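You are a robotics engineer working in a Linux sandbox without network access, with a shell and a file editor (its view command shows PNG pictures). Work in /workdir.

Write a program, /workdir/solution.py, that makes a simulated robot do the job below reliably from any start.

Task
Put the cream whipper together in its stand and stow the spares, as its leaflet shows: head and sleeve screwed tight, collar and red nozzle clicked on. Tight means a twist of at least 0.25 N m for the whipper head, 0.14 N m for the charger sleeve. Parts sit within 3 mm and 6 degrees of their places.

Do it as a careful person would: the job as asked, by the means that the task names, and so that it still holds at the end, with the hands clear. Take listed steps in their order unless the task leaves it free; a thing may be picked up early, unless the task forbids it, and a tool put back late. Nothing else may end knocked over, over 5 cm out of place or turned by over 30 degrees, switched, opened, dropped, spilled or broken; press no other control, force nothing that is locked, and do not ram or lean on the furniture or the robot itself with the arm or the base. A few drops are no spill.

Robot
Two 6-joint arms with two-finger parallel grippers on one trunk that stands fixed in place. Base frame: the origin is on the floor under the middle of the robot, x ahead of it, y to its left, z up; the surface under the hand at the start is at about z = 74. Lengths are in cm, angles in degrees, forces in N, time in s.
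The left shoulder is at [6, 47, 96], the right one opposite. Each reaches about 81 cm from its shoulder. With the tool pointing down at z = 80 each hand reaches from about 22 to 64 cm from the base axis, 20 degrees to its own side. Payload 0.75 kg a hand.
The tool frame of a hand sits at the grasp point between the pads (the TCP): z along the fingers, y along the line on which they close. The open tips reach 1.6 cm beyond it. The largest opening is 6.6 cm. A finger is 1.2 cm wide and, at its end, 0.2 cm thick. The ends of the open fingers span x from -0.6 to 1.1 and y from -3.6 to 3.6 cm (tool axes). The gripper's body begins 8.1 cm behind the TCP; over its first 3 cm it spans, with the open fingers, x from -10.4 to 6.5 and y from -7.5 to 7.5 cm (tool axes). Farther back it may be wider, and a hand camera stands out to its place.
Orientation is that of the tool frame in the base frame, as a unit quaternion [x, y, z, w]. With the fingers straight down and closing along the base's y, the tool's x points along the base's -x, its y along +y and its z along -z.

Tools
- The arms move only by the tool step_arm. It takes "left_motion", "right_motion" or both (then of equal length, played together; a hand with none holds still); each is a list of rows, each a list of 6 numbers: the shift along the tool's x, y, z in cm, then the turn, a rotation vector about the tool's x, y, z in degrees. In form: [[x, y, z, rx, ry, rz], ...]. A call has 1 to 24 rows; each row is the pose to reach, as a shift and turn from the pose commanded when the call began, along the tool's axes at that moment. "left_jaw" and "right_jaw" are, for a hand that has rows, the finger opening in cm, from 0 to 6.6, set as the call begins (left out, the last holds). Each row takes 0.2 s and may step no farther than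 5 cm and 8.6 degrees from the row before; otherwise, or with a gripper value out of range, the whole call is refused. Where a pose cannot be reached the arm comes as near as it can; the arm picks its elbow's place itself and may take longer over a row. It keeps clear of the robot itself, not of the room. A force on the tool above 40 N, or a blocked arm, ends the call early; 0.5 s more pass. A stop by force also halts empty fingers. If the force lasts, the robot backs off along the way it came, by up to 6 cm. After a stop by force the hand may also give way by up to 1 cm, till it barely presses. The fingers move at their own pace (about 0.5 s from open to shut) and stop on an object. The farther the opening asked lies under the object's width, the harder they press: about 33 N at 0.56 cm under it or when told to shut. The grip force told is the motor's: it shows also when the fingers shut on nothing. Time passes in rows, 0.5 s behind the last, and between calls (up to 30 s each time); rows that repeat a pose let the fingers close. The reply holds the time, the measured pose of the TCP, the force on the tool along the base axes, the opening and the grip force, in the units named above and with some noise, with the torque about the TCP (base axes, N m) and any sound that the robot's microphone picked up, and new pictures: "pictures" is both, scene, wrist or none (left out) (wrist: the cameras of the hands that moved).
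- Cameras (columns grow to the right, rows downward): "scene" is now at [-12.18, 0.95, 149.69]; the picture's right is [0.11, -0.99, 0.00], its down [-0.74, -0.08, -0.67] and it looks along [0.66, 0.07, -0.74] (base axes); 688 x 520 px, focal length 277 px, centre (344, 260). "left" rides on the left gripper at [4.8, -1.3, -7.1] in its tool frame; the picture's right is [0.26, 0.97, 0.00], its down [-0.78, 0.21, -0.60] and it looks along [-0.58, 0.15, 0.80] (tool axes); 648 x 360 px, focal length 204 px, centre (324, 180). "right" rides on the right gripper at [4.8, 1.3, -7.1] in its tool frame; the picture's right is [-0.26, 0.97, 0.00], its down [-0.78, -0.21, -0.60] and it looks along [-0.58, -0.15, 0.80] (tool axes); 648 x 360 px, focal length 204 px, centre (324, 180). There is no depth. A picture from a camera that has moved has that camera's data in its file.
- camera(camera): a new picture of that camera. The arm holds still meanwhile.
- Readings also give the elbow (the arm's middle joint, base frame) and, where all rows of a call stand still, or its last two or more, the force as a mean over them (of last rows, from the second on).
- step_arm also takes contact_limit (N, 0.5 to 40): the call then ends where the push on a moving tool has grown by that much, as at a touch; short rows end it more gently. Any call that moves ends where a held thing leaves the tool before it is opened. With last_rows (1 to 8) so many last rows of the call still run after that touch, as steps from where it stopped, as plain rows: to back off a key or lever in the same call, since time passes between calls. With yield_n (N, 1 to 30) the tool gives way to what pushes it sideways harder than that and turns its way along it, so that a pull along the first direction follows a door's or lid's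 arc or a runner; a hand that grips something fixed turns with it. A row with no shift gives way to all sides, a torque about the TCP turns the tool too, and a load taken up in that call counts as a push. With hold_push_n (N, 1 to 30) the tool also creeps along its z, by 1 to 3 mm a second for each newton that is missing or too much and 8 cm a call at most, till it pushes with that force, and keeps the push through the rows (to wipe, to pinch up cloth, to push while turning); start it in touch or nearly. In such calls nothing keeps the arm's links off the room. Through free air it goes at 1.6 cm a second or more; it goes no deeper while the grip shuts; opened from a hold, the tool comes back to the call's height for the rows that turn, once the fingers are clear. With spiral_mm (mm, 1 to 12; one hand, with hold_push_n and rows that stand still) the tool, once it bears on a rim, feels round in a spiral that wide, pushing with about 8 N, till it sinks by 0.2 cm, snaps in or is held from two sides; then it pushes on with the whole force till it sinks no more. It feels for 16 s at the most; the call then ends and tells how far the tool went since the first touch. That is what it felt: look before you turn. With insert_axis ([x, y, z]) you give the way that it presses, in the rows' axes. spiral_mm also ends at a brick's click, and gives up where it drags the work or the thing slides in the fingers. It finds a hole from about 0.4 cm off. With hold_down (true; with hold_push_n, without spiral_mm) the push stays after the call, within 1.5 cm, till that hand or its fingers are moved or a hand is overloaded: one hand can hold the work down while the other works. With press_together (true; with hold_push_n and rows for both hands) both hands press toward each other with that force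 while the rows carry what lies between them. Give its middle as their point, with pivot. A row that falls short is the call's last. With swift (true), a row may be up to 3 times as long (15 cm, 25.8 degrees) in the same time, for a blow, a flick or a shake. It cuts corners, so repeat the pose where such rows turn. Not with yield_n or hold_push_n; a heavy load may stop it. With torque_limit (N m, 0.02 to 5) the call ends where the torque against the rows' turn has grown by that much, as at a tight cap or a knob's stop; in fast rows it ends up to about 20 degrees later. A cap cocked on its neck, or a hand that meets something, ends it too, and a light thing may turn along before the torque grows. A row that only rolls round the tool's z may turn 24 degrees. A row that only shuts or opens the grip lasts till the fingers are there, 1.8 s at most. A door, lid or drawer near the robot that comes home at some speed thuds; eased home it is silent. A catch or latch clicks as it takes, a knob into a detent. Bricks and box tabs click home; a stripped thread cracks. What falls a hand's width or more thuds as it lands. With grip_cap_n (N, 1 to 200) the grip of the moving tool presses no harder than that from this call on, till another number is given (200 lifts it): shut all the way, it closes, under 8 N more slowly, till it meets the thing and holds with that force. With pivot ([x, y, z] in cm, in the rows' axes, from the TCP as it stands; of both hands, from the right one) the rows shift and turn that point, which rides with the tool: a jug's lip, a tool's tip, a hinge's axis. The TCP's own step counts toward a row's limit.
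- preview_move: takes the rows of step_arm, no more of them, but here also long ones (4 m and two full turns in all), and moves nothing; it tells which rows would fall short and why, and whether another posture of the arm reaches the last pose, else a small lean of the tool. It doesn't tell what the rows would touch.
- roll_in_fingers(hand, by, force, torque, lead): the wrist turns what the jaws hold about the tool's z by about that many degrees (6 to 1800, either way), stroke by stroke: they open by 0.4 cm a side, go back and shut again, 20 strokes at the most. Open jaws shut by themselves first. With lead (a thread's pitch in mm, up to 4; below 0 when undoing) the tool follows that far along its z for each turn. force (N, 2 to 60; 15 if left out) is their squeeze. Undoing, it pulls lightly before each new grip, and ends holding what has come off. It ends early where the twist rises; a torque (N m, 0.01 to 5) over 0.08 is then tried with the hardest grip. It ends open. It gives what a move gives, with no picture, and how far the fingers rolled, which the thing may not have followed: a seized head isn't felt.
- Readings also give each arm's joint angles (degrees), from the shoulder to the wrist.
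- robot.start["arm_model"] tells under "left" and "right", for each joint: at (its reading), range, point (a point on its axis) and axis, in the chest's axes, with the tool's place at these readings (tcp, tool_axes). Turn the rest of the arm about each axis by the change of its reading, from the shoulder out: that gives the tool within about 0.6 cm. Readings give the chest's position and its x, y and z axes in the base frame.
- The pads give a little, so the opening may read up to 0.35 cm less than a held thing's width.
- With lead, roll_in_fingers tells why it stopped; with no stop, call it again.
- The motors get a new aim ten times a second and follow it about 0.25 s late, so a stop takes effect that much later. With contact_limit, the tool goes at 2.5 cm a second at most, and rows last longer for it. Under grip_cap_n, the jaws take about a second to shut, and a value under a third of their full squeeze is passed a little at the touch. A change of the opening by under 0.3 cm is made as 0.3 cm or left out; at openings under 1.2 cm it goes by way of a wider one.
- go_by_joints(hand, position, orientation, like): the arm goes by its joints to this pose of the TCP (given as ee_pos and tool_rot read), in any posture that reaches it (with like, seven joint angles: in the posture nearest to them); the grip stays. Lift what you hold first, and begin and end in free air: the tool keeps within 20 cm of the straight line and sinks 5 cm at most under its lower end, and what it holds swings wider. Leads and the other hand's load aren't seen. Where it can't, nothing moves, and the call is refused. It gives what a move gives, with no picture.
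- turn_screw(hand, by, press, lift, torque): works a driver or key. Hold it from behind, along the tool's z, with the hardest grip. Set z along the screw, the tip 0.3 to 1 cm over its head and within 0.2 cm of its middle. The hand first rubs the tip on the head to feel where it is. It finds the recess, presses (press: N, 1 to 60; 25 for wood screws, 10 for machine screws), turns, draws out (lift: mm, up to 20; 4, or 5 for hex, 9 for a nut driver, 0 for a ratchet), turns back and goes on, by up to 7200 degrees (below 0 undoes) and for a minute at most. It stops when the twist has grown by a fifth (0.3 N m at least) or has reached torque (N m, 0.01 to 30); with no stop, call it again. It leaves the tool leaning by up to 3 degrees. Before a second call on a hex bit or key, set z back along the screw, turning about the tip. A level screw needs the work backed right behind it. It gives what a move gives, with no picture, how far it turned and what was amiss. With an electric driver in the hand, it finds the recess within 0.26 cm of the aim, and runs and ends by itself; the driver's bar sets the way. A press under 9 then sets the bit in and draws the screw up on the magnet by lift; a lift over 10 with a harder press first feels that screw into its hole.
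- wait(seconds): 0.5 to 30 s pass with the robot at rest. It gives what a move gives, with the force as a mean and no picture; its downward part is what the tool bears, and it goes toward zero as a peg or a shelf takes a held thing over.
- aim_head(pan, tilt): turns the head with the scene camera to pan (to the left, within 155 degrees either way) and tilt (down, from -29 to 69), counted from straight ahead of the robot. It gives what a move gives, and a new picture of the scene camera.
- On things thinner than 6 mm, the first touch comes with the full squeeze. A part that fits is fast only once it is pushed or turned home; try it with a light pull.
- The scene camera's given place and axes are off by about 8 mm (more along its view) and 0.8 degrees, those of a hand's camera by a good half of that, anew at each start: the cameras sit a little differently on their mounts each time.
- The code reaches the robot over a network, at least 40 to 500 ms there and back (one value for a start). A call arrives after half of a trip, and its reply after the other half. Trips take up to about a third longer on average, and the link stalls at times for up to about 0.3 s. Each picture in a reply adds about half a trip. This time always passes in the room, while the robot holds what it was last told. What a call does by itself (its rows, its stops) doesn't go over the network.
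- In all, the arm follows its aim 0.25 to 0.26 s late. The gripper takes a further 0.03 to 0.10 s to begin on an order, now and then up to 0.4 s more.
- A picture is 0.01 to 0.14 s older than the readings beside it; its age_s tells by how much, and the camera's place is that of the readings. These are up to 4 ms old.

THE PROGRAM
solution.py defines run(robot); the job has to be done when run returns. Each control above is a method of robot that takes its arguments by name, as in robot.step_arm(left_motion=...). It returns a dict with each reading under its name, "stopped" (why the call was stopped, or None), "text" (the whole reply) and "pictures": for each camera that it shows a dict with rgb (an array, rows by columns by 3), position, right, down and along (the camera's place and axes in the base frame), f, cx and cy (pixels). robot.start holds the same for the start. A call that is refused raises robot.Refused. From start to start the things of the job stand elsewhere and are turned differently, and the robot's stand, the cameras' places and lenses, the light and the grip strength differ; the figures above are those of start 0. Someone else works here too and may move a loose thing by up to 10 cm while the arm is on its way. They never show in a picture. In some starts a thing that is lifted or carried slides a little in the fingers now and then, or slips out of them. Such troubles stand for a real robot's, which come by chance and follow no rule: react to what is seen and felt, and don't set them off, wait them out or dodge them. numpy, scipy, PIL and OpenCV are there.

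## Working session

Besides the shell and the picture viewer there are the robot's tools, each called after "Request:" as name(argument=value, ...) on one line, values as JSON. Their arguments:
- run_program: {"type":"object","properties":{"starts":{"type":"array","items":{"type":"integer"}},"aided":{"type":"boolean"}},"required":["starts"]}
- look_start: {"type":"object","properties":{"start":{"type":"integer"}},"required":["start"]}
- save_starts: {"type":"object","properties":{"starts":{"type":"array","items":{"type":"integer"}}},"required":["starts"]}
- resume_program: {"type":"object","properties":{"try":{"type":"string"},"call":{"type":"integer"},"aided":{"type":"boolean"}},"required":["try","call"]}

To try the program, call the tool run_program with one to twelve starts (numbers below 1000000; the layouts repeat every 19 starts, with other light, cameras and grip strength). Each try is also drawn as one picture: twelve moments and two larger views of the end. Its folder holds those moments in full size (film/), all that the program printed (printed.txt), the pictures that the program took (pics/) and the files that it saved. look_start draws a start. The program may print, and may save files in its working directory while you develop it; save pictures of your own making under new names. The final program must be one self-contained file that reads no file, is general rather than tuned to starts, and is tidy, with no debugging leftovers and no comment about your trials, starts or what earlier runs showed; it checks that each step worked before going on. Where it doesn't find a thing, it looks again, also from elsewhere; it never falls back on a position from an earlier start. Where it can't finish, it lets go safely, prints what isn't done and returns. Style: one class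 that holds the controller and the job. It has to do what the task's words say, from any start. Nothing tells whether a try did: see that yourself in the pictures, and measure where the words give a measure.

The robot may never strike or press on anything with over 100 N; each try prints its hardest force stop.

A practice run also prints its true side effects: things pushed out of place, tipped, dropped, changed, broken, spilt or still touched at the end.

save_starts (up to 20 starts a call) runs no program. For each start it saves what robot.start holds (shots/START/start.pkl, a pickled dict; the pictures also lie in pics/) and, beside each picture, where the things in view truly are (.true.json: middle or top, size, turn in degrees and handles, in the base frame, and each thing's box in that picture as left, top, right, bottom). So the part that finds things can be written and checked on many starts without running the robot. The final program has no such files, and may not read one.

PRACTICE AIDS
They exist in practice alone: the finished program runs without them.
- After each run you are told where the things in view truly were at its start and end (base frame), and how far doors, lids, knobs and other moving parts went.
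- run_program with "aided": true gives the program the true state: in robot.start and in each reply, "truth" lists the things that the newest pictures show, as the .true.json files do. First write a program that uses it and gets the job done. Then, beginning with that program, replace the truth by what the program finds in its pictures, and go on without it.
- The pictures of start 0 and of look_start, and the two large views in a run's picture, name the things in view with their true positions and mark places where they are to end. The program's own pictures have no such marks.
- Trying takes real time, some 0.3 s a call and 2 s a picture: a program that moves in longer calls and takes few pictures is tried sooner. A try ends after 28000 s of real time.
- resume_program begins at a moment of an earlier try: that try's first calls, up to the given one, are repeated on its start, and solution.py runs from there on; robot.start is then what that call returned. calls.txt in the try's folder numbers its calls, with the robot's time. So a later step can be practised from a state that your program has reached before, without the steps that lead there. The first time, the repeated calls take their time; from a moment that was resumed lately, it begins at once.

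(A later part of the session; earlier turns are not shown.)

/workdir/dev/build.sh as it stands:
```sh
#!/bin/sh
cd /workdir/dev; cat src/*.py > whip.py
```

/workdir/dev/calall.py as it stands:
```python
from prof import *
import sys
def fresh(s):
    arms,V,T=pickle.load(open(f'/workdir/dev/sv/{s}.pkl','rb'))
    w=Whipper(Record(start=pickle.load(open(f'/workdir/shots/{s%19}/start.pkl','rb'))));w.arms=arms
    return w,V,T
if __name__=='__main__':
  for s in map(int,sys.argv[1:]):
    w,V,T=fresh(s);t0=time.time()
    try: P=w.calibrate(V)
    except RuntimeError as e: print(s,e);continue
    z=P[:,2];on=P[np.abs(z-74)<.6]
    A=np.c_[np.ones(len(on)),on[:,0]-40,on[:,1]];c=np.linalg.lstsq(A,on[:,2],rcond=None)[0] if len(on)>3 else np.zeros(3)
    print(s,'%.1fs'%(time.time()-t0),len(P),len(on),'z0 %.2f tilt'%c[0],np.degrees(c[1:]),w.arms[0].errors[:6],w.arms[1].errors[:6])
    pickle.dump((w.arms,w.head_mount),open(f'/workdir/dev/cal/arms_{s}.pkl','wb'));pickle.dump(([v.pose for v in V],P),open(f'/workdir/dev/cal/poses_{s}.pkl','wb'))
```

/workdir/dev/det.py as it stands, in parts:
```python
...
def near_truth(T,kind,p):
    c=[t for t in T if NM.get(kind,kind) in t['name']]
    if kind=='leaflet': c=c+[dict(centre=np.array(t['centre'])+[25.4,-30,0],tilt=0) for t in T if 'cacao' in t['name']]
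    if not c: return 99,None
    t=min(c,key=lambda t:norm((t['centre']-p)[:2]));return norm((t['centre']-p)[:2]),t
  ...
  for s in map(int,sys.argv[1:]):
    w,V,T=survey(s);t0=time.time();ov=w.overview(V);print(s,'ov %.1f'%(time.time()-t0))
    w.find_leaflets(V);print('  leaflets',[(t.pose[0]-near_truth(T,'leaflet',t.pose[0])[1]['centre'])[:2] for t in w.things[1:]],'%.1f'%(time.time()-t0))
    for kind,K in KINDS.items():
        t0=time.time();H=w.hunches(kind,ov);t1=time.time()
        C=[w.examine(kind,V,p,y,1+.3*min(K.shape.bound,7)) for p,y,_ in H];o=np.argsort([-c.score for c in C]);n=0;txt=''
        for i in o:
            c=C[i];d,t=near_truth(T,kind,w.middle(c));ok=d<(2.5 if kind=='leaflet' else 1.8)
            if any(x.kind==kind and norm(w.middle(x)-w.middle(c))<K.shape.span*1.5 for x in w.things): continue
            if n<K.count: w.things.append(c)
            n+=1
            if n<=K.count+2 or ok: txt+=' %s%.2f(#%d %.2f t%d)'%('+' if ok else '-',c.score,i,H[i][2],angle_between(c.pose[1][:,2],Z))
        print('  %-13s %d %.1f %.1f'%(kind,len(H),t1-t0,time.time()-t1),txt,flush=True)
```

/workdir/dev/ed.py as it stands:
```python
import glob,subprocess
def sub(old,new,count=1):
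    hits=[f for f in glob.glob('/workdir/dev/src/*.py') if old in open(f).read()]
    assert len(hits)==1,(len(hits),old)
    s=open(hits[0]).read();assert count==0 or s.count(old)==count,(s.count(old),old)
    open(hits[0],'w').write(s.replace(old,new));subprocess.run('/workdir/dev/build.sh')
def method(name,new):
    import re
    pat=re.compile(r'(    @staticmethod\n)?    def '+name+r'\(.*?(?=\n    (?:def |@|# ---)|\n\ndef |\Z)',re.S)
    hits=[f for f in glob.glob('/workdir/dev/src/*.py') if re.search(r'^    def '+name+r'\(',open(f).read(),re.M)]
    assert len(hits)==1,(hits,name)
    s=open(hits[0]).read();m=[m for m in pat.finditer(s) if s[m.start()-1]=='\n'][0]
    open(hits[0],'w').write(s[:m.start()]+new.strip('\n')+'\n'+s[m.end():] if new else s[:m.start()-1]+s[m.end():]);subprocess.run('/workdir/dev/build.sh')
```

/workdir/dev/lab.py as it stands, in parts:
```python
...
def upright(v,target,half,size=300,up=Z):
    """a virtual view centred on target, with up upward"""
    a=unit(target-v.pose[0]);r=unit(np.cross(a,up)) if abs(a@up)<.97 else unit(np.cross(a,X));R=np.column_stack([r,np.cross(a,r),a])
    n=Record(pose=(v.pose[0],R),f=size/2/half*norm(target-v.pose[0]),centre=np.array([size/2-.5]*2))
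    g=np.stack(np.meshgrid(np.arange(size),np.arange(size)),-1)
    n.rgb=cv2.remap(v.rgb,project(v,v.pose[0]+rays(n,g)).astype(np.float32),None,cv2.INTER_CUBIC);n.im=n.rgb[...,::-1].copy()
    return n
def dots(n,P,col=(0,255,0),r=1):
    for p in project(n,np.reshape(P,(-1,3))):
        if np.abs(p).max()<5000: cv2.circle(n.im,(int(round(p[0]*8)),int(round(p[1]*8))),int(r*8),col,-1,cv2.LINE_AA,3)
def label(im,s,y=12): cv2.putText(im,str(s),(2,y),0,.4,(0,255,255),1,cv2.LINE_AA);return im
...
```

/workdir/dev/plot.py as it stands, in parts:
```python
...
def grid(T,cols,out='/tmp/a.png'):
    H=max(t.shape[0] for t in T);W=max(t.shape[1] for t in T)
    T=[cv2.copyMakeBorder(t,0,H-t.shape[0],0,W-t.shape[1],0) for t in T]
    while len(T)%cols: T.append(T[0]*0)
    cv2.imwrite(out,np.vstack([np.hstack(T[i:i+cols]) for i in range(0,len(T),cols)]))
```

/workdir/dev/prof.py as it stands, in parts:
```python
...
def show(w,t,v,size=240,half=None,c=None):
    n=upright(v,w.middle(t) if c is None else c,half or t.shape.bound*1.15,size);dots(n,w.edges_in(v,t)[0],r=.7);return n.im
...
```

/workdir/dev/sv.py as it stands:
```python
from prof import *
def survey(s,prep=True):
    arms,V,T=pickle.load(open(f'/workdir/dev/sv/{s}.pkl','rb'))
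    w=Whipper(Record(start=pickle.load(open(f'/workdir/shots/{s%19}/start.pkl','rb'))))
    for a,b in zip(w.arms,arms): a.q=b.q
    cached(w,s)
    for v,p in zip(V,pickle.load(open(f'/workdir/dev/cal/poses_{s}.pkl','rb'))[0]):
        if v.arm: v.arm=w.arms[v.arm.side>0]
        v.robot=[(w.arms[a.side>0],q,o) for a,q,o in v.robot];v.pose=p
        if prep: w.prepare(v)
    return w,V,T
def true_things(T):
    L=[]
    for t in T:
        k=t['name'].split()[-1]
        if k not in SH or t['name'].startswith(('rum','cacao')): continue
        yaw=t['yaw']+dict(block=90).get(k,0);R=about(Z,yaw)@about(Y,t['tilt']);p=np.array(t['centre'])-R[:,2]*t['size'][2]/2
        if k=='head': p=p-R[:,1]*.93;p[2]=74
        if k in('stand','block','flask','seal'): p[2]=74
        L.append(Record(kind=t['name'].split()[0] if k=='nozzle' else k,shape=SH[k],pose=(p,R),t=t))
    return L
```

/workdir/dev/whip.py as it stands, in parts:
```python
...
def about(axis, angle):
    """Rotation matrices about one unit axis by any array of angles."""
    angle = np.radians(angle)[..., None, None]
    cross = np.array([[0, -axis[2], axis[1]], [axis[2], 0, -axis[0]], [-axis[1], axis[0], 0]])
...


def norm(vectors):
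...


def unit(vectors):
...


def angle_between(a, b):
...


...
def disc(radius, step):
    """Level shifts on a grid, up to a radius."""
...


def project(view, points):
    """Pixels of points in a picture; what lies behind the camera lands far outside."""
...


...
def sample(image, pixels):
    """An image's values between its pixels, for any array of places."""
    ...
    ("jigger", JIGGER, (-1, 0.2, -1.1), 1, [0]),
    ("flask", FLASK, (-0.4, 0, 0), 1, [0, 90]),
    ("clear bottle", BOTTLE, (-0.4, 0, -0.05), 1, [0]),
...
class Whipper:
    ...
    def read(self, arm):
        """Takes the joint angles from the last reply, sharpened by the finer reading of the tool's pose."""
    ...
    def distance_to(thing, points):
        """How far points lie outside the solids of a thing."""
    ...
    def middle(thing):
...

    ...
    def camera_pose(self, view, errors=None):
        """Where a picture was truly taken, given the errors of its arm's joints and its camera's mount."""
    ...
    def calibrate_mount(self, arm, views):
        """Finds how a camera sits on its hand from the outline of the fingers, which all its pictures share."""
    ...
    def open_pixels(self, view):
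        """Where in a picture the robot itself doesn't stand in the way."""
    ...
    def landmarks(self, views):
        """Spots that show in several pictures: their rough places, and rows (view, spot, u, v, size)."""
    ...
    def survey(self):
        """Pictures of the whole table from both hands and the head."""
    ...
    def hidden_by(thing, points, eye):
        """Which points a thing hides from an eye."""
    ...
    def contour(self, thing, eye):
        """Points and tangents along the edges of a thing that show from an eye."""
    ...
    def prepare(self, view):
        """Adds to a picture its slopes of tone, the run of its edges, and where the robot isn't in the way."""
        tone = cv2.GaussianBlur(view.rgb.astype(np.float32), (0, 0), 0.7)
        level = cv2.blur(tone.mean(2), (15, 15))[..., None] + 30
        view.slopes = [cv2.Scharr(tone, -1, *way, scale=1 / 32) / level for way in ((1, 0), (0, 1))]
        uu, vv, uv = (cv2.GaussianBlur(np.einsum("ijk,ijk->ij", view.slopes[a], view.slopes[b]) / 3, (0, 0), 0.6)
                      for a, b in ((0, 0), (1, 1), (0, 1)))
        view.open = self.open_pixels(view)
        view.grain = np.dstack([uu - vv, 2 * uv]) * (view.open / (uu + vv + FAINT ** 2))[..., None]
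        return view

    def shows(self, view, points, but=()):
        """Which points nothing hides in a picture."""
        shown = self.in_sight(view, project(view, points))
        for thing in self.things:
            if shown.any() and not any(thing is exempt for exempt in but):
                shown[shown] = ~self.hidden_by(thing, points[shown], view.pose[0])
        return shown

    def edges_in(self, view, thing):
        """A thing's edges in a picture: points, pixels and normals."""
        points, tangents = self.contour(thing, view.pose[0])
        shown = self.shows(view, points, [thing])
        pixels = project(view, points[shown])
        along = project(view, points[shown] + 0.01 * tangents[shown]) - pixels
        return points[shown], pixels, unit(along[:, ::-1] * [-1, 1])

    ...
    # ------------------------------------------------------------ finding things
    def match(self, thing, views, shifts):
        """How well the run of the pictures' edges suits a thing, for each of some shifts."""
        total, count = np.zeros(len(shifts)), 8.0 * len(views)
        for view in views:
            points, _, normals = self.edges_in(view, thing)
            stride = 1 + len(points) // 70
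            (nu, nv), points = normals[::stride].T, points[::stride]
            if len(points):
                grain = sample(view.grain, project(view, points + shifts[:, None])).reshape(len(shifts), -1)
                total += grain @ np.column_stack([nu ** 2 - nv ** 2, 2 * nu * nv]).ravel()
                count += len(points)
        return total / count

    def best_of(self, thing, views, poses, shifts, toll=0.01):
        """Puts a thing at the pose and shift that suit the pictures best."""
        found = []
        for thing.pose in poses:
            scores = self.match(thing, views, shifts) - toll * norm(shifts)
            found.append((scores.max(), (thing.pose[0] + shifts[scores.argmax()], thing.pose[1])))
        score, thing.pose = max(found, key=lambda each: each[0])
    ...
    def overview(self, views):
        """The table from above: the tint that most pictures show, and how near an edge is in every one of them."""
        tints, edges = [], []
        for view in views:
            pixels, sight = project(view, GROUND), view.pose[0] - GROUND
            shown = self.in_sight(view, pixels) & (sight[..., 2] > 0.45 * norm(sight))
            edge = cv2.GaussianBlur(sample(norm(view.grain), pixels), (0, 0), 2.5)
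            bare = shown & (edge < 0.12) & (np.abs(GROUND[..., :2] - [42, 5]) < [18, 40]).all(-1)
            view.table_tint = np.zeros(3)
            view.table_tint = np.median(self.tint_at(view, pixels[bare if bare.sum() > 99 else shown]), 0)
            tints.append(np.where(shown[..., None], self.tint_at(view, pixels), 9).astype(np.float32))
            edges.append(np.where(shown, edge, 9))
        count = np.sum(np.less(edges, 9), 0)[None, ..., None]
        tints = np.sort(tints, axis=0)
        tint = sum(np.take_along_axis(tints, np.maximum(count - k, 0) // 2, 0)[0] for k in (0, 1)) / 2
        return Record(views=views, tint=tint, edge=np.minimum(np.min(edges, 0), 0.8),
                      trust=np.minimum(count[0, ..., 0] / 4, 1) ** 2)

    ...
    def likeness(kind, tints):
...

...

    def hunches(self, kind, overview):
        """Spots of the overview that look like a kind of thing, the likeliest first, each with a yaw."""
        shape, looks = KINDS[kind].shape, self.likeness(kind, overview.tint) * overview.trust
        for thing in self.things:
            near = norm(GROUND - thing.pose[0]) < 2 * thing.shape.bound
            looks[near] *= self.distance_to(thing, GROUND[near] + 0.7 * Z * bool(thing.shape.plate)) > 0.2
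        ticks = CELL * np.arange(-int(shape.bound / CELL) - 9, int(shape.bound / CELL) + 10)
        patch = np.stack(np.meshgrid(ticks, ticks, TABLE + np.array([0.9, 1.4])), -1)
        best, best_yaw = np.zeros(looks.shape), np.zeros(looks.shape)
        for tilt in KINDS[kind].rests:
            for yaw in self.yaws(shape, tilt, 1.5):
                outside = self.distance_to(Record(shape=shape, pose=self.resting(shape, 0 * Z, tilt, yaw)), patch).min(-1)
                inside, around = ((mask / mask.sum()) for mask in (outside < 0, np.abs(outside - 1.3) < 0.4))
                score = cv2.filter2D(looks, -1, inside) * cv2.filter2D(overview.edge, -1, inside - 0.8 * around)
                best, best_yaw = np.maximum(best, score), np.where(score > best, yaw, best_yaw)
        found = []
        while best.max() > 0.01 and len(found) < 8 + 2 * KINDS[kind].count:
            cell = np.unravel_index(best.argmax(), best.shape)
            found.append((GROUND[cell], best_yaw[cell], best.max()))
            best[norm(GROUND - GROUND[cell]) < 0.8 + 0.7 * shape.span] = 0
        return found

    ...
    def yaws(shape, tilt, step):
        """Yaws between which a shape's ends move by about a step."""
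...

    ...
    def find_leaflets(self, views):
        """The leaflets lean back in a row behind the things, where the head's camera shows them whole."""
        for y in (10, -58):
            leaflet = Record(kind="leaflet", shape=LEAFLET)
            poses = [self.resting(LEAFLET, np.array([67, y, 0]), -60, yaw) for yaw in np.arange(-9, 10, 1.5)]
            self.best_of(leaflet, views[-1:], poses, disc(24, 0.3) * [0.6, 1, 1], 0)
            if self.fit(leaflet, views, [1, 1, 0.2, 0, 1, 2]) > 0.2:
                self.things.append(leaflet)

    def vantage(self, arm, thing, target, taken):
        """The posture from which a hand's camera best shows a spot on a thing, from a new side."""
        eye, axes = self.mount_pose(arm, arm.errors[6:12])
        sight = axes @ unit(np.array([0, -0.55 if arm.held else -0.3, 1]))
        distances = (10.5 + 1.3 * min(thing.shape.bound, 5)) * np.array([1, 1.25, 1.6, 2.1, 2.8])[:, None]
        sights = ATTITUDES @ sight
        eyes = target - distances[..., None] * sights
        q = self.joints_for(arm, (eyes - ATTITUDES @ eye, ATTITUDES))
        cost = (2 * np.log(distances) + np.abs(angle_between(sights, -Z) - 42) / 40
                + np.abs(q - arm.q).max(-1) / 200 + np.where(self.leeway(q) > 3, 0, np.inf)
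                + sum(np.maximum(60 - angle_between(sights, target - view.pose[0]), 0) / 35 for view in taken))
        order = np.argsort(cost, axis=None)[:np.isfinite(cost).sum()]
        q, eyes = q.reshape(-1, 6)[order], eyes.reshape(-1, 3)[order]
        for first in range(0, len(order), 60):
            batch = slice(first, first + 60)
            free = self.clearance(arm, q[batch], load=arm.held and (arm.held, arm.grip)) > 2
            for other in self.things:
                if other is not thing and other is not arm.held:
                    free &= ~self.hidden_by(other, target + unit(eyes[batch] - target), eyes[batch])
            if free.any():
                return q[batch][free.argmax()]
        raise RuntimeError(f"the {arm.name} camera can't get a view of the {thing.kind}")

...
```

```bash
cd /workdir && ./py - <<'E'
from ed import *
method('match','''
    def match(self, thing, views, shifts):
        """How well the run of the pictures' edges suits a thing, for each of some shifts."""
        total, count = np.zeros(len(shifts)), np.full(len(shifts), 3.0 * len(views) + 10)
        wide = norm(shifts).max() > 2.5
        for view in views:
            if wide and not self.in_sight(view, project(view, self.middle(thing) + shifts[::7])).any():
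                continue
            points, _, normals = self.edges_in(view, thing, wide)
            stride = 1 + len(points) // (32 if wide and thing.shape.round else 70)
            (nu, nv), points = normals[::stride].T, points[::stride]
            if len(points):
                local = sum(np.float32(part @ view.pose[1]) for part in (points - view.pose[0], shifts[:, None]))
                grain = sample(view.grain, local[..., :2] * (view.f / np.maximum(local[..., 2:], 0.01))
                               + np.float32(view.centre)).reshape(len(shifts), -1)
                total += grain @ np.float32([nu ** 2 - nv ** 2, 2 * nu * nv, 0 * nu]).T.ravel()
                count += grain[:, 2::3].sum(1)
        return total / count
''')
method('edges_in','''
    def edges_in(self, view, thing, hidden_too=False):
        """A thing's edges in a picture: points, pixels and normals."""
        points, tangents = self.contour(thing, view.pose[0])
        shown = slice(None) if hidden_too else self.shows(view, points, [thing])
        pixels = project(view, points[shown])
        along = project(view, points[shown] + 0.01 * tangents[shown]) - pixels
        return points[shown], pixels, unit(along[:, ::-1] * [-1, 1])
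''')
sub('''        view.open = self.open_pixels(view)
        view.grain = np.dstack([uu - vv, 2 * uv]) * (view.open / (uu + vv + FAINT ** 2))[..., None]
''','''        view.open = np.pad(self.open_pixels(view)[2:-2, 2:-2], 2)
        energy = uu + vv + FAINT ** 2
        view.grain = np.dstack([uu - vv, 2 * uv, energy]) * (view.open / energy)[..., None]
''')
method('in_sight','''
    @staticmethod
    def in_sight(view, pixels):
        return sample(view.open, pixels) > 0
''')
sub("norm(view.grain)","norm(view.grain[..., :2])")
method('resting','''
    def floor_under(self, spots):
        """The height of the table, or of a plate on it."""
        floor = np.full(spots.shape[:-1], TABLE)
        for thing in self.things:
            if thing.kind in ("block", "stand"):
                over = (np.abs((spots - thing.pose[0]) @ thing.pose[1]) < thing.shape.plate)[..., :2].all(-1)
                floor = np.where(over, thing.pose[0][2] + thing.shape.plate[2], floor)
        return floor

    @staticmethod
    def resting(shape, spot, tilt, yaw):
        """The pose of a shape that rests on a spot, its middle over it."""
        rotation = about(Z, yaw) @ about(Y, tilt)
        return spot - rotation[:, 2] * [1, 1, 0] * shape.height / 2 - Z * (shape.rims[:, 0] @ rotation[2]).min(), rotation
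''')
method('hunches','''
    def hunches(self, kind, overview):
        """Patches of spots at which something of a kind's tint stands, the likeliest first."""
        shape = KINDS[kind].shape
        looks = self.likeness(kind, overview.tint) * overview.trust * np.clip(overview.edge / 0.2 - 0.4, 0, 1)
        looks = cv2.blur(looks, [int(1.6 * shape.pieces[0].r.max() / CELL) | 1] * 2)
        likely = looks > max(0.3 * looks.max(), 0.03)
        spots, looks = GROUND[likely], looks[likely]
        spots[:, 2] = self.floor_under(spots)
        for thing in self.things:
            free = self.distance_to(thing, spots + 0.9 * Z) > 0.5 * min(shape.span, 3)
            spots, looks = spots[free], looks[free]
        patch = (spots // 10) @ [100, 1, 0]
        return [spots[patch == each] for each in sorted(set(patch), key=lambda each: -looks[patch == each].max())]
''')
method('examine','''
    def examine(self, kind, views, spots):
        """The thing of a kind that best suits the pictures at one of some spots, whichever way it rests."""
        shape, centre, choices = KINDS[kind].shape, spots.mean(0), []
        for tilt in KINDS[kind].rests:
            thing = Record(kind=kind, shape=shape)
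            poses = [self.resting(shape, centre, tilt, yaw) for yaw in self.yaws(shape, tilt, 0.8)]
            thing.score = self.best_of(thing, views, poses, spots - centre, 0)
            if thing.score > 0.15:
                self.fit(thing, views, [0.3, 0.3, 0.3 if shape.plate else 0.08, 0, 0, 10], reach=2)
                thing.score = self.match(thing, views, np.zeros((1, 3)))[0]
            choices.append(thing)
        return max(choices, key=lambda thing: thing.score)
''')
sub("np.array([67, y, 0])","np.array([67, y, TABLE])")
sub('("flask", FLASK, (-0.4, 0, 0), 1, [0, 90])','("flask", FLASK, (-0.4, 0, 0), 1, [0])')
s=open('dev/det.py').read()
s=s[:s.index("    for kind,K in KINDS")]+'''    for kind,K in KINDS.items():
      for n in range(K.count):
        t0=time.time();H=w.hunches(kind,ov)
        if n==0: cache={}
        for h in H:
            if h.tobytes() not in cache: cache[h.tobytes()]=w.examine(kind,V,h)
        C=[cache[h.tobytes()] for h in H];o=np.argsort([-c.score for c in C]);txt='';w.things.append(C[o[0]]);k=0
        for i in o:
            c=C[i];d,t=near_truth(T,kind,w.middle(c));ok=d<1.8
            if i==o[0] or not ok: txt+=' %s%.2f(#%d t%d %.0f,%.0f)'%('+' if ok else '-',c.score,i,angle_between(c.pose[1][:,2],Z),*c.pose[0][:2]);k+=1
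            if k>1: break
        print('  %-13s %d %d %.1f'%(kind,len(H),sum(map(len,H)),time.time()-t0),txt,flush=True)
'''
open('dev/det.py','w').write(s)
E
(./py dev/det.py 22 > /tmp/o1 &  ./py dev/det.py 36 > /tmp/o2; wait); cat /tmp/o1 /tmp/o2
```

```text
22 ov 0.5
  leaflets [array([-1.62, -0.53]), array([-1.89, -0.54])] 1.9
  block         23 6280 57.2  -0.62(#1 t0 35,-17) -0.46(#0 t0 43,-17)
  stand         10 6829 46.8  +0.65(#0 t0 40,3) -0.29(#5 t0 40,-1)
  brown bottle  11 4461 0.4  +0.65(#0 t0 39,-31) -0.44(#4 t0 39,-40)
  yellow bottle 7 1310 0.4  +0.47(#5 t0 48,-40) -0.26(#0 t0 29,-40)
  blue bottle   8 1020 0.4  +0.58(#1 t0 39,-40) -0.19(#4 t0 30,38)
  jigger        6 584 0.4  +0.70(#1 t0 29,-40) -0.17(#4 t0 53,-45)
  flask         50 31484 1.3  +0.75(#0 t0 47,25) -0.29(#29 t0 30,38)
  clear bottle  52 32108 0.9  +0.50(#2 t0 48,-32) -0.28(#23 t0 29,13)
  head          12 2273 12.2  +0.68(#1 t0 30,38) -0.13(#6 t0 37,-36)
  seal          9 1466 1.1  +0.79(#0 t0 29,13) -0.40(#2 t180 48,-18)
  sleeve        52 27684 21.6  +0.58(#0 t89 39,29) -0.37(#12 t0 25,-10)
  charger       54 26372 23.2  +0.66(#3 t0 25,-11) -0.44(#43 t89 75,54)
  charger       54 26231 0.8  +0.65(#3 t0 29,21) -0.44(#43 t89 75,54)
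  charger       54 26087 1.7  +0.58(#2 t0 42,19) -0.44(#43 t89 75,54)
  charger       54 25946 0.5  +0.57(#1 t0 32,-9) -0.44(#43 t89 75,54)
  red nozzle    1 121 0.3  +0.59(#0 t104 28,-3)
  blue nozzle   2 151 0.7  +0.60(#0 t0 49,32) -0.19(#1 t104 35,-4)
  pin           19 1269 3.0  +0.45(#4 t0 55,-18) -0.28(#0 t0 48,-17)
  collar        55 36091 15.3  -0.34(#54 t89 76,21) -0.28(#52 t89 44,-53)
  white nozzle  58 37144 16.1  +0.43(#27 t0 29,30) -0.41(#7 t0 32,-9)
36 ov 0.5
  leaflets [array([-2.10,  0.23]), array([-1.89,  0.14])] 1.9
  block         13 4711 35.7  +0.65(#2 t0 44,-12) -0.60(#1 t0 40,-12)
  stand         11 7395 54.1  +0.61(#0 t0 50,16) -0.26(#5 t0 42,21)
  brown bottle  13 8382 0.3  +0.68(#4 t0 44,-26) -0.15(#11 t0 53,-45)
  yellow bottle 13 7985 0.3  +0.56(#1 t0 53,-34) -0.20(#0 t0 34,-35)
  blue bottle   5 2402 0.2  +0.59(#0 t0 44,-34) -0.10(#2 t0 33,44)
  jigger        12 6587 0.2  +0.73(#0 t0 34,-34) -0.12(#4 t0 23,41)
  flask         46 26623 1.1  +0.72(#0 t0 48,37) -0.28(#32 t0 33,44)
  clear bottle  47 24521 0.9  +0.49(#1 t0 53,-26) -0.15(#19 t0 53,-40)
  head          8 2300 9.8  +0.66(#0 t0 34,44) -0.13(#2 t0 51,-38)
  seal          2 1065 0.3  +0.80(#0 t0 36,23) -0.01(#1 t0 36,20)
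  sleeve        52 28983 22.1  +0.63(#0 t89 65,-24) -0.36(#24 t0 28,13)
  charger       52 20669 19.4  +0.70(#7 t0 29,14) -0.43(#19 t90 54,5)
  charger       52 20527 0.4  +0.65(#0 t0 65,-14) -0.43(#19 t90 54,5)
  charger       52 20384 0.5  +0.62(#5 t0 41,-4) -0.43(#19 t90 54,5)
  charger       52 20240 1.1  +0.62(#4 t0 37,-2) -0.43(#19 t90 54,5)
  red nozzle    1 136 0.5  +0.56(#0 t105 50,-2)
  blue nozzle   3 179 1.2  +0.64(#0 t0 37,6) -0.28(#2 t104 47,6)
  pin           24 5510 3.9  +0.45(#3 t0 56,0) -0.18(#13 t80 54,-13)
  collar        57 31550 15.0  +0.50(#6 t89 70,40) -0.29(#23 t89 31,-18)
  white nozzle  57 33348 11.7  -0.48(#14 t0 66,-14) -0.38(#22 t0 28,15)
```

```bash
cd /workdir && ./py - <<'E'
from ed import *
method('hunches','''
    def hunches(self, kind, overview):
        """Patches of spots at which something of a kind's tint stands, the likeliest first."""
        radius = KINDS[kind].shape.pieces[0].r.max()
        edged = np.clip(overview.edge / 0.2 - (0.5 if radius > 2 else 1.3), 0, 1)
        looks = cv2.blur(self.likeness(kind, overview) * edged, [int(1.6 * radius / CELL) | 1] * 2)
        likely = looks > max(0.3 * looks.max(), 0.03)
        spots, looks = GROUND[likely], looks[likely]
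        spots[:, 2] = self.floor_under(spots)
        for thing in self.things:
            free = self.distance_to(thing, spots + 0.9 * Z) > 0.5 * radius
            spots, looks = spots[free], looks[free]
        patch = (spots // 10) @ [100, 1, 0]
        return [spots[patch == each] for each in sorted(set(patch), key=lambda each: -looks[patch == each].max())]
''')
method('likeness','''
    @staticmethod
    def likeness(kind, overview):
        wanted = KINDS[kind].tint
        return overview.trust / (1 + norm((overview.tint - wanted) / ([0.35, 0.15, 0.15] + 0.3 * norm(wanted[1:]))) ** 4)
''')
sub('''    def vantage(''','''    def find_plate(self, kind, overview):
        """The stand or the block: an oblong of its tint with other tints around, either way round."""
        shape, looks, found = KINDS[kind].shape, self.likeness(kind, overview), []
        patch = GROUND[:141, :141] - GROUND[70, 70]
        for yaw in range(0, 180, 5):
            outside = (np.abs(patch @ about(Z, yaw)) - shape.plate)[..., :2].max(-1)
            inside, around = outside < 0, np.abs(outside - 1.2) < 0.8
            score = cv2.filter2D(looks, -1, inside / inside.sum() - around / around.sum())
            found.append((score.max(), yaw, GROUND.reshape(-1, 3)[score.argmax()] - 0.9 * Z))
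        _, yaw, spot = max(found)
        thing = Record(kind=kind, shape=shape)
        poses = [self.resting(shape, spot, 0, yaw + way + off) for way in (0, 180) for off in range(-6, 7, 2)]
        self.best_of(thing, overview.views, poses, disc(1.8, 0.15))
        thing.score = self.fit(thing, overview.views, [0.5, 0.5, 0.5, 0, 0, 3])
        return thing

    def cover(self, thing, views):
        """Blots a thing out of the pictures, so that its edges aren't taken for another's."""
        for view in views:
            outline = cv2.convexHull(project(view, thing.pose[0] + thing.shape.rims[:, 0] @ thing.pose[1].T)
                                     .clip(-9999, 9999).round().astype(np.int32))
            cv2.polylines(view.open, [outline], True, 0, 4)
            if thing.kind not in ("block", "stand"):
                cv2.fillConvexPoly(view.open, outline, 0)
            view.grain *= view.open[..., None]

    def vantage(''')
s=open('dev/det.py').read()
s=s[:s.index("    w,V,T=survey")]+'''    w,V,T=survey(s);t0=time.time();w.find_leaflets(V);txt=str(s)+' L'+','.join('%.1f'%norm((t.pose[0]-near_truth(T,'leaflet',t.pose[0])[1]['centre'])[:2]+[2,0]) for t in w.things[1:])
    for t in w.things[1:]: w.cover(t,V)
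    ov=w.overview(V)
    for kind,K in KINDS.items():
      for n in range(K.count):
        if K.shape.plate: C=[w.find_plate(kind,ov)]
        else:
          H=w.hunches(kind,ov)
          if n==0: cache={}
          for h in H:
            if h.tobytes() not in cache: cache[h.tobytes()]=w.examine(kind,V,h)
          C=[cache[h.tobytes()] for h in H]
        o=np.argsort([-c.score for c in C]);w.things.append(C[o[0]]);w.cover(C[o[0]],V);k=0;txt+=' '+kind[:3]+kind.split()[-1][0]
        for i in o:
            c=C[i];d,t=near_truth(T,kind,w.middle(c));ok=d<1.8;tilt=angle_between(c.pose[1][:,2],Z)
            if i==o[0]: txt+=('%.0f'%(100*c.score)+('' if abs(tilt-t['tilt'])<20 else '!TILT')) if ok else '!WRONG%.0f(%.0f,%.0f)'%(100*c.score,*c.pose[0][:2])
            elif not ok:
                if c.score>C[o[0]].score-.2: txt+='/%.0f'%(100*c.score)
                break
    print(txt,'%.0fs'%(time.time()-t0),flush=True)
'''
open('dev/det.py','w').write(s)
E
(./py dev/det.py $(seq 19 28) > /tmp/o1 &  ./py dev/det.py $(seq 29 37) > /tmp/o2; wait); cat /tmp/o1 /tmp/o2
```

```text
Still running in the background as job /tmp/bash_jobs.1000/32f153006166 (pid 4886).
```

```bash
sleep 45; cat /tmp/o1 /tmp/o2
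```

```text
19 L0.4,0.2 blob50 stas43 brob66 yelb54 blub58 jigj73 flaf76 cleb59 heah67 seas77 sles65 chac70 chac65 chac62 chac69 redn54 blun65 pinp52/33 colc!WRONG38(49,41)/32 whin!WRONG42(40,-24)/34 69s
20 L0.5,1.0 blob48 stas44 brob57 yelb54 blub55 jigj73 flaf72 cleb49 heah60 seas78 sles63 chac68 chac63/45 chac63/45 chac62/45 redn62 blun64 pinp52 colc!WRONG39(35,11)/35 whin!WRONG47(30,-8)/40 67s
21 L0.5,1.0 blob44 stas40 brob52 yelb47 blub47 jigj55 flaf75 cleb42 heah52 seas83 sles65 chac67 chac66 chac62 chac54/40 redn60 blun68 pinp42 colc!WRONG33(51,28)/33 whin!WRONG41(31,-15)/40 58s
22 L0.7,0.6 blob46 stas44 brob65 yelb47 blub57 jigj70 flaf74 cleb56 heah68 seas79 sles58 chac68 chac66 chac62/43 chac59/43 redn59 blun59 pinp45/28 colc!WRONG44(40,-29)/34 whin!WRONG49(32,-8)/34 69s
23 L0.5,1.1 blob47 stas42 brob62 yelb49 blub55 jigj69 flaf72 cleb43 heah61 seas80 sles60/42 chac63/53 chac62/53 chac61/53 chac!WRONG53(55,36)/45 redn54 blun!WRONG28(51,15)/17 pinp48 colc!WRONG39(55,-29)/39 whin!WRONG42(36,32)/37 56s
24 L0.1,1.0 blob41 stas38 brob63 yelb50 blub56 jigj67 flaf76 cleb46 heah59 seas81 sles61 chac71 chac69 chac63 chac!WRONG43(46,-4)/40 redn59 blun67 pinp46 colc!WRONG40(38,32)/32 whin!WRONG48(27,-11)/48 65s
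25 L0.4,0.7 blob50 stas46 brob61 yelb57 blub50 jigj63 flaf73 cleb51 heah63 seas75 sles62 chac73 chac66 chac65 chac63 redn55 blun59 pinp56 colc43/32 whin!WRONG42(55,-34)/40 62s
26 L0.2,1.0 blob44 stas41 brob61 yelb46 blub55 jigj69 flaf71 cleb44 heah60 seas83 sles58/45 chac66/48 chac63/48 chac59/48 chac54/48 redn50 blun56 pinp43 colc29/28 whin!WRONG44(40,-12)/40 64s
27 L0.1,0.1 blob48 stas43 brob61 yelb59 blub59 jigj72 flaf72 cleb47 heah67 seas81 sles64 chac70 chac67 chac61/44 chac52/44 redn55 blun63 pinp52 colc!WRONG33(38,29)/29 whin!WRONG43(38,-3)/42 55s
29 L71.9,0.5 blob47 stas44 brob64 yelb59 blub62 jigj73 flaf71 cleb51 heah58 seas82 sles69 chac69 chac69 chac68 chac64/48 redn60 blun63 pinp43/25 colc!WRONG29(37,-6)/27 whin!WRONG34(47,34)/32 73s
30 L0.3,0.1 blob44 stas42 brob65 yelb60 blub61 jigj71 flaf71 cleb50 heah64 seas81 sles65 chac65 chac63/45 chac59/45 chac57/45 redn48 blun62 pinp49 colc41/29 whin41/34 69s
31 L0.3,0.2 blob47 stas42 brob57 yelb58 blub60 jigj71 flaf74 cleb52 heah60 seas81 sles60 chac75 chac63/48 chac61/48 chac57/48 redn56 blun63 pinp40/24 colc!WRONG40(36,28)/32 whin!WRONG52(30,-10)/43 65s
32 L1.4,1.3 blob43 stas40 brob61 yelb55 blub56 jigj67 flaf72 cleb48 heah!WRONG56(52,21)/55 seas81 sles64 chac71 chac69 chac65 chac61/42 redn62 blun63 pinp49 colc!WRONG43(33,-1)/37 whin!WRONG45(29,-9)/42 67s
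33 L0.8,1.2 blob46 stas42 brob59 yelb53 blub54 jigj71 flaf75 cleb42 heah66 seas80 sles62 chac65 chac61 chac55/40 chac51/40 redn53 blun67 pinp40/22 colc!WRONG40(53,28)/38 whin!WRONG51(29,-11)/39 61s
34 L0.7,1.1 blob47 stas43 brob59 yelb54 blub55 jigj62 flaf73 cleb43 heah54/34 seas81 sles66 chac64/44 chac63/44 chac61/44 chac56/44 redn56 blun67 pinp33/20 colc!WRONG39(52,28)/33 whin43/40 59s
35 L0.1,0.0 blob44 stas39 brob62 yelb53 blub56 jigj72 flaf75 cleb46 heah62 seas77 sles58 chac70 chac66 chac63/48 chac62/48 redn61 blun64 pinp52 colc!WRONG40(43,31)/37 whin!WRONG43(46,-35)/35 66s
36 L0.3,0.2 blob48 stas44 brob67 yelb59 blub62 jigj73 flaf72 cleb54 heah66 seas80 sles64 chac70/51 chac66/51 chac65/51 chac66/51 redn56 blun64 pinp49 colc54 whin!WRONG49(45,-24)/46 64s
37 L14.5 blob44 stas39 brob58 yelb!WRONG15(33,-40)/15 blub37/29 jigj!WRONG11(23,-28)/10 flaf67 cleb!WRONG25(30,36)/24 heah57 seas!WRONG23(47,-48)/19 sles!WRONG36(61,35)/35 chac56/41 chac56/41 chac!WRONG41(43,13)/34 chac!WRONG39(44,2)/34 redn!WRONG30(45,-44)/15 blun!WRONG31(43,3) pinp41!TILT colc!WRONG33(34,19)/32 whin!WRONG43(52,39)/43 81s
```

```bash
cd /workdir && cat > /tmp/c.py <<'E'
from det import *
I=[]
for s in (22,31):
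    w,V,T=survey(s);L=true_things(T);w.things+=L;ov=w.overview(V)
    for t in L:
        if t.kind in('collar','white'):
            kind=[k for k in KINDS if k.startswith(t.kind)][0];w.things=[x for x in w.things if x is not t]
            c=w.examine(kind,V,w.middle(t)*[1,1,0]+74*Z+disc(1.5,.2));H=np.vstack(w.hunches(kind,ov));print(s,kind,c.score,w.middle(c)-w.middle(t),norm(H-w.middle(c)*[1,1,0]-74*Z).min(),angle_between(c.pose[1][:,2],Z))
            n=[len(w.edges_in(v,c)[0])/norm(w.middle(c)-v.pose[0]) for v in V]
            for i in np.argsort(n)[::-1][:6]: I+=[label(show(w,c,V[i],150,2.5),'%.2f'%w.match(c,[V[i]],np.zeros((1,3)))[0]),upright(V[i],w.middle(c),2.5,150).im]
grid(I,12)
E
./py /tmp/c.py
```

```text
22 white nozzle 0.42498414254882705 [ 0.38 -0.26  0.03] 0.062223618449350836 0.0
22 collar 0.3195639457741014 [ 0.30 -0.31 -0.00] 0.008700593391119964 89.99999999826161
31 white nozzle 0.35925043847825794 [-0.26 -0.01  0.14] 0.03946044474117886 0.0
31 collar 0.2949293418364091 [ 0.23  0.20  0.08] 0.07383807169449305 89.99999999431566
```

View /tmp/a.png

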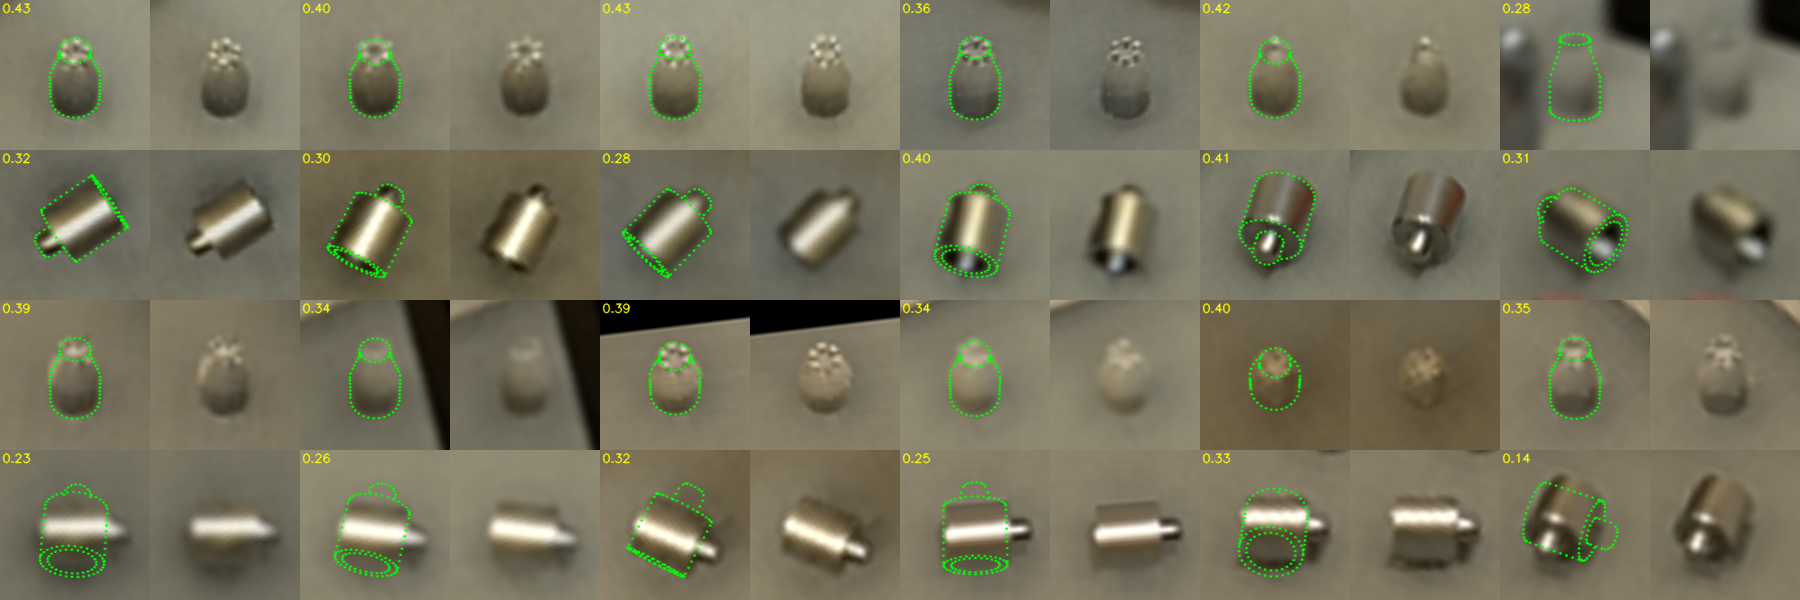

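```bash
cd /workdir && cat /tmp/bash_jobs.1000/32f153006166/stderr | tail -5; ./py - <<'E'
from ed import *
method('contour','''
    def contour(self, thing, eye, streaks=False):
        """Points and tangents along the edges of a thing that show from an eye, or also along its streaks of light."""
        shape, (place, rotation) = thing.shape, thing.pose
        local = (eye - place) @ rotation
        facing = np.einsum("nkj,nj->nk", shape.rims[:, 2:], local - shape.rims[:, 0]) > 0
        sharp = (shape.rims[:, 2] * shape.rims[:, 3]).sum(1) < 0.5
        edges = [shape.rims[np.where(sharp, facing.any(1), facing[:, 0] != facing[:, 1]), :2]]
        sight = local - shape.flanks[:, :3]
        radius, outward, upward = shape.flanks[:, 3:].T[..., None]
        grazing = (radius - upward / outward * sight[:, 2:]) / np.maximum(norm(sight[:, :2]), 1e-6)[:, None]
        toward = unit(sight * [1, 1, 0])
        for side in (-1, 1, -0.5, 0.5, -0.2, 0.2) if streaks else (-1, 1):
            angle = side * np.arccos(np.clip(grazing, -1, 1))
            out = np.cos(angle) * toward + np.sin(angle) * toward[:, [1, 0, 2]] * [-1, 1, 0]
            edges.append(np.stack([shape.flanks[:, :3] + radius * out, outward * Z - upward * out],
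                                  1)[np.abs(grazing[:, 0]) < 0.95])
        edges = np.concatenate(edges) @ rotation.T
        edges = edges[~self.hidden_by(thing, place + edges[:, 0], eye)]
        return place + edges[:, 0], edges[:, 1]
''')
method('edges_in','''
    def edges_in(self, view, thing, hidden_too=False, streaks=False):
        """A thing's edges in a picture: points, pixels and normals."""
        points, tangents = self.contour(thing, view.pose[0], streaks)
        shown = slice(None) if hidden_too else self.shows(view, points, [thing])
        pixels = project(view, points[shown])
        along = project(view, points[shown] + 0.01 * tangents[shown]) - pixels
        return points[shown], pixels, unit(along[:, ::-1] * [-1, 1])
''')
sub("self.edges_in(view, thing, wide)","self.edges_in(view, thing, wide, thing.kind == \"collar\")")
method('examine','''
    def examine(self, kind, views, spots):
        """The thing of a kind that best suits the pictures at one of some spots, whichever way it rests."""
        shape, centre, choices = KINDS[kind].shape, spots.mean(0), []
        for tilt in KINDS[kind].rests:
            thing = Record(kind=kind, shape=shape)
            poses = [self.resting(shape, centre, tilt, yaw) for yaw in self.yaws(shape, tilt, 0.8)]
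            thing.score = self.best_of(thing, views, poses, spots - centre, 0)
            if thing.score > 0.15:
                self.fit(thing, views, [0.3, 0.3, 0.08, 0, 0, 10], reach=2)
                thing.score = self.match(thing, views, np.zeros((1, 3)))[0]
            choices.append(thing)
        return max(choices, key=lambda thing: thing.score)
''')
sub("(0.5 if radius > 2 else 1.3)","(0.5 if radius > 2 else 1.6)")
s=open('dev/det.py').read()
s=s.replace("    ov=w.overview(V)\n    for kind,K in KINDS.items():\n","    for kind,K in KINDS.items():\n      ov=w.overview(V)\n").replace("(%.0f,%.0f)'%(100*c.score,*c.pose[0][:2])","(%.0f,%.0f t%d e%.2f)'%(100*c.score,*c.pose[0][:2],tilt,ov.edge[norm(GROUND-w.middle(c)*[1,1,0]-74.9*Z)<.8].mean())")
s=s.replace("        o=np.argsort","        if not C: txt+=' NONE';continue\n        o=np.argsort").replace("ok=d<1.8","ok=d<1.8+(kind=='head')")
open('dev/det.py','w').write(s)
E
cat > /tmp/c.py <<'E'
from det import *
J=[]
for s in (37,28):
    w,V,T=survey(s);w.find_leaflets(V);print(w.head_mount,[t.pose[0] for t in w.things[1:]])
    n=Record(**vars(V[14]));n.im=n.rgb[...,::-1].copy()
    for th in w.things[1:]+true_things(T): dots(n,th.pose[0]+th.shape.rims[::3,0]@th.pose[1].T,r=.5)
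    J.append(n.im)
grid(J,2)
E
./py /tmp/c.py; (./py dev/det.py 19 23 28 > /tmp/o1 &  ./py dev/det.py 24 31 26 > /tmp/o2; wait); cat /tmp/o1 /tmp/o2
```

```text
[ 4.51 -2.10 12.91 -0.33 -4.26  1.14] [array([ 57.98, -49.96,  86.94])]
[ 0.14 -0.05 -0.56  0.34 -0.00 -0.06] [array([ 63.01,  11.00,  87.39]), array([ 62.47, -60.80,  87.26])]
19 L0.4,0.2 blob50 stas43 brob66 yelb54 blub58 jigj73 flaf76 cleb59 heah67 seas77 sles68 chac70 chac65 chac62 chac69 redn54 blun65 pinp52 colc37/36 whin!WRONG42(40,-24 t105 e0.65)/40 52s
23 L0.5,1.1 blob47 stas42 brob62 yelb49 blub55 jigj69 flaf72 cleb43 heah61 seas80 sles64 chac63/53 chac62/53 chac61/53 chac!WRONG53(55,36 t89 e0.42)/36 redn54 blun!WRONG28(51,15 t105 e0.46)/10 pinp48 colc!WRONG40(58,34 t89 e0.62)/26 whin!WRONG41(58,34 t104 e0.65)/34 49s
28 L0.3,0.2 blob48 stas42 brob61 yelb49 blub53 jigj71 flaf72 cleb48 heah61 seas82 sles65 chac67 chac65 chac64 chac62 redn60 blun66 pinp36/24 colc28/27 whin!WRONG40(28,3 t0 e0.62)/34 58s
24 L0.1,1.0 blob41 stas38 brob63 yelb50 blub56 jigj67 flaf76 cleb46 heah59 seas81 sles61 chac71 chac69 chac63 chac36/35 redn59 blun67 pinp46 colc30/27 whin!WRONG47(38,32 t0 e0.58)/33 59s
31 L0.3,0.2 blob47 stas42 brob57 yelb58 blub60 jigj71 flaf74 cleb52 heah60 seas81 sles60 chac75 chac63 chac61 chac57/40 redn56 blun63 pinp40 colc35/33 whin!WRONG52(30,-10 t0 e0.65)/34 57s
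26 L0.2,1.0 blob44 stas41 brob61 yelb46 blub55 jigj69 flaf71 cleb44 heah60 seas83 sles58/42 chac66 chac63 chac59 chac54/34 redn50 blun56 pinp43 colc35/29 whin!WRONG37(47,33 t104 e0.64)/34 60s
```

View /tmp/a.png

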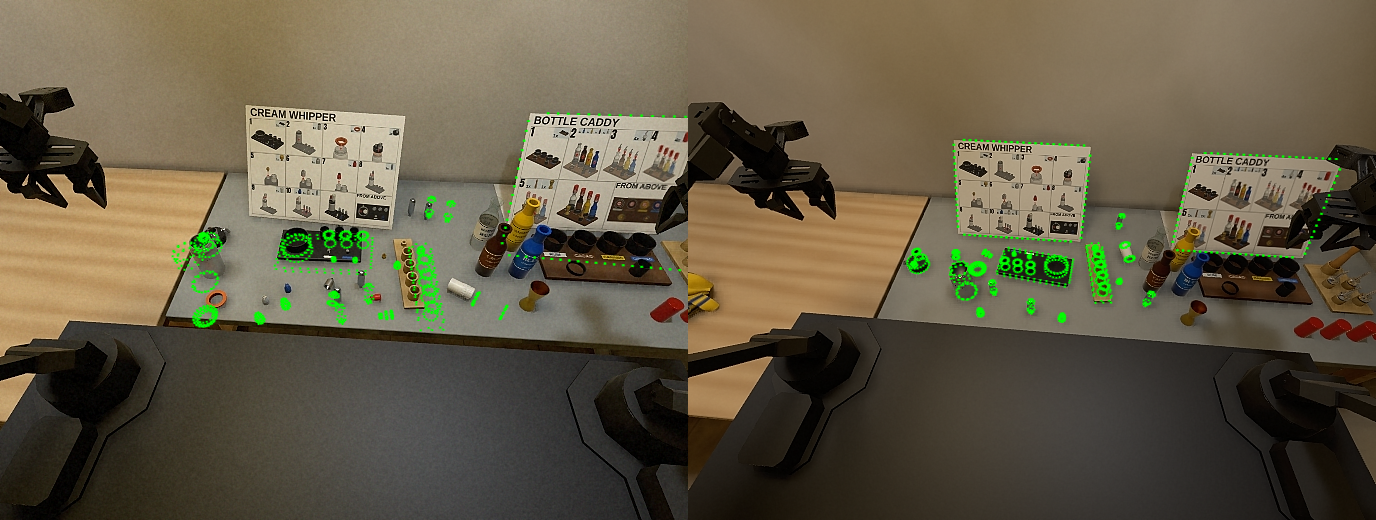

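```bash
cd /workdir && cat > /tmp/c.py <<'E'
from det import *
from calall import fresh
I=[]
for s,p in ((19,(40,-24)),(28,(28,3)),(24,(38,32)),(31,(30,-10)),(26,(47,33)),(23,(56,35))):
    w,V,T=survey(s);p=np.r_[p,75.];print(s,[(t['name'],t['centre'],t['tilt']) for t in T if norm(t['centre']-p)<9 or 'white n' in t['name']])
    n=[w.in_sight(v,project(v,p[None]))[0]/norm(p-v.pose[0]) for v in V]
    for i in np.argsort(n)[::-1][:5]: u=upright(V[i],p,6,170);dots(u,p);I+=[u.im]
grid(I,10)
w,V,T=fresh(37)
for arm in w.arms: w.calibrate_mount(arm,[v for v in V if v.arm is arm]);arm.errors[6:12]=arm.mount
for v in V: v.pose=w.camera_pose(v)
P,rows=w.landmarks(V);print(np.bincount(rows[:,0].astype(int)),V[14].f);r=rows[rows[:,0]==14];print(np.c_[r[:,2:4],project(V[14],P[r[:,1].astype(int)])-r[:,2:4]].round().tolist())
E
./py /tmp/c.py
```

```text
19 [('white nozzle', [31.2, -23.1, 75.1], 0), ('red nozzle', [37.1, -17.5, 74.8], 105), ('cacao liqueur bottle', [39.0, -26.0, 82.0], 0)]
28 [('white nozzle', [26.3, -4.4, 75.1], 0), ('cream charger', [27.7, 4.3, 77.2], 0)]
24 [('white nozzle', [54.2, -12.8, 75.1], 0), ('whipper head', [36.1, 34.2, 76.6], 0)]
31 [('white nozzle', [55.1, -10.4, 75.1], 0), ('cream charger', [29.9, -10.5, 77.2], 0)]
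26 [('white nozzle', [56.3, -11.5, 75.1], 0), ('blue nozzle', [46.3, 38.6, 75.1], 0), ('whipper head', [46.4, 29.9, 76.6], 0)]
23 [('whipper flask', [55.5, 36.2, 79.7], 0), ('white nozzle', [31.1, -24.1, 75.1], 0), ('blue nozzle', [53.4, 30.2, 75.1], 0)]
[ 102   36   54   73   83   41   94   47   19   92   38   50   41   30   37] 352.0
[[377.0, 206.0, 2.0, 3.0], [273.0, 211.0, 3.0, -2.0], [374.0, 208.0, 2.0, 4.0], [379.0, 189.0, 1.0, 4.0], [305.0, 185.0, 1.0, 0.0], [595.0, 203.0, -24.0, -0.0], [310.0, 187.0, 2.0, 0.0], [305.0, 185.0, 1.0, 0.0], [365.0, 211.0, 2.0, 0.0], [595.0, 203.0, -24.0, -0.0], [370.0, 216.0, 2.0, 0.0], [597.0, 196.0, -24.0, 1.0], [293.0, 195.0, 1.0, -2.0], [298.0, 145.0, 3.0, 1.0], [269.0, 181.0, 0.0, -1.0], [278.0, 169.0, 2.0, -1.0], [322.0, 111.0, 1.0, 5.0], [307.0, 200.0, 1.0, 0.0], [339.0, 176.0, 1.0, 4.0], [369.0, 206.0, 3.0, 2.0], [346.0, 158.0, 1.0, 6.0], [590.0, 193.0, -22.0, 2.0], [342.0, 181.0, 2.0, 1.0], [308.0, 219.0, -1.0, 1.0], [298.0, 133.0, 3.0, 1.0], [388.0, 200.0, -1.0, 1.0], [583.0, 190.0, -20.0, 2.0], [342.0, 215.0, 1.0, -4.0], [590.0, 193.0, -22.0, 2.0], [306.0, 212.0, 2.0, -3.0], [306.0, 212.0, 1.0, -2.0], [255.0, 207.0, 1.0, -2.0], [351.0, 211.0, 2.0, 3.0], [338.0, 184.0, 0.0, 3.0], [293.0, 195.0, 2.0, -3.0], [289.0, 140.0, 1.0, 0.0], [533.0, 191.0, 5.0, 0.0]]
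```

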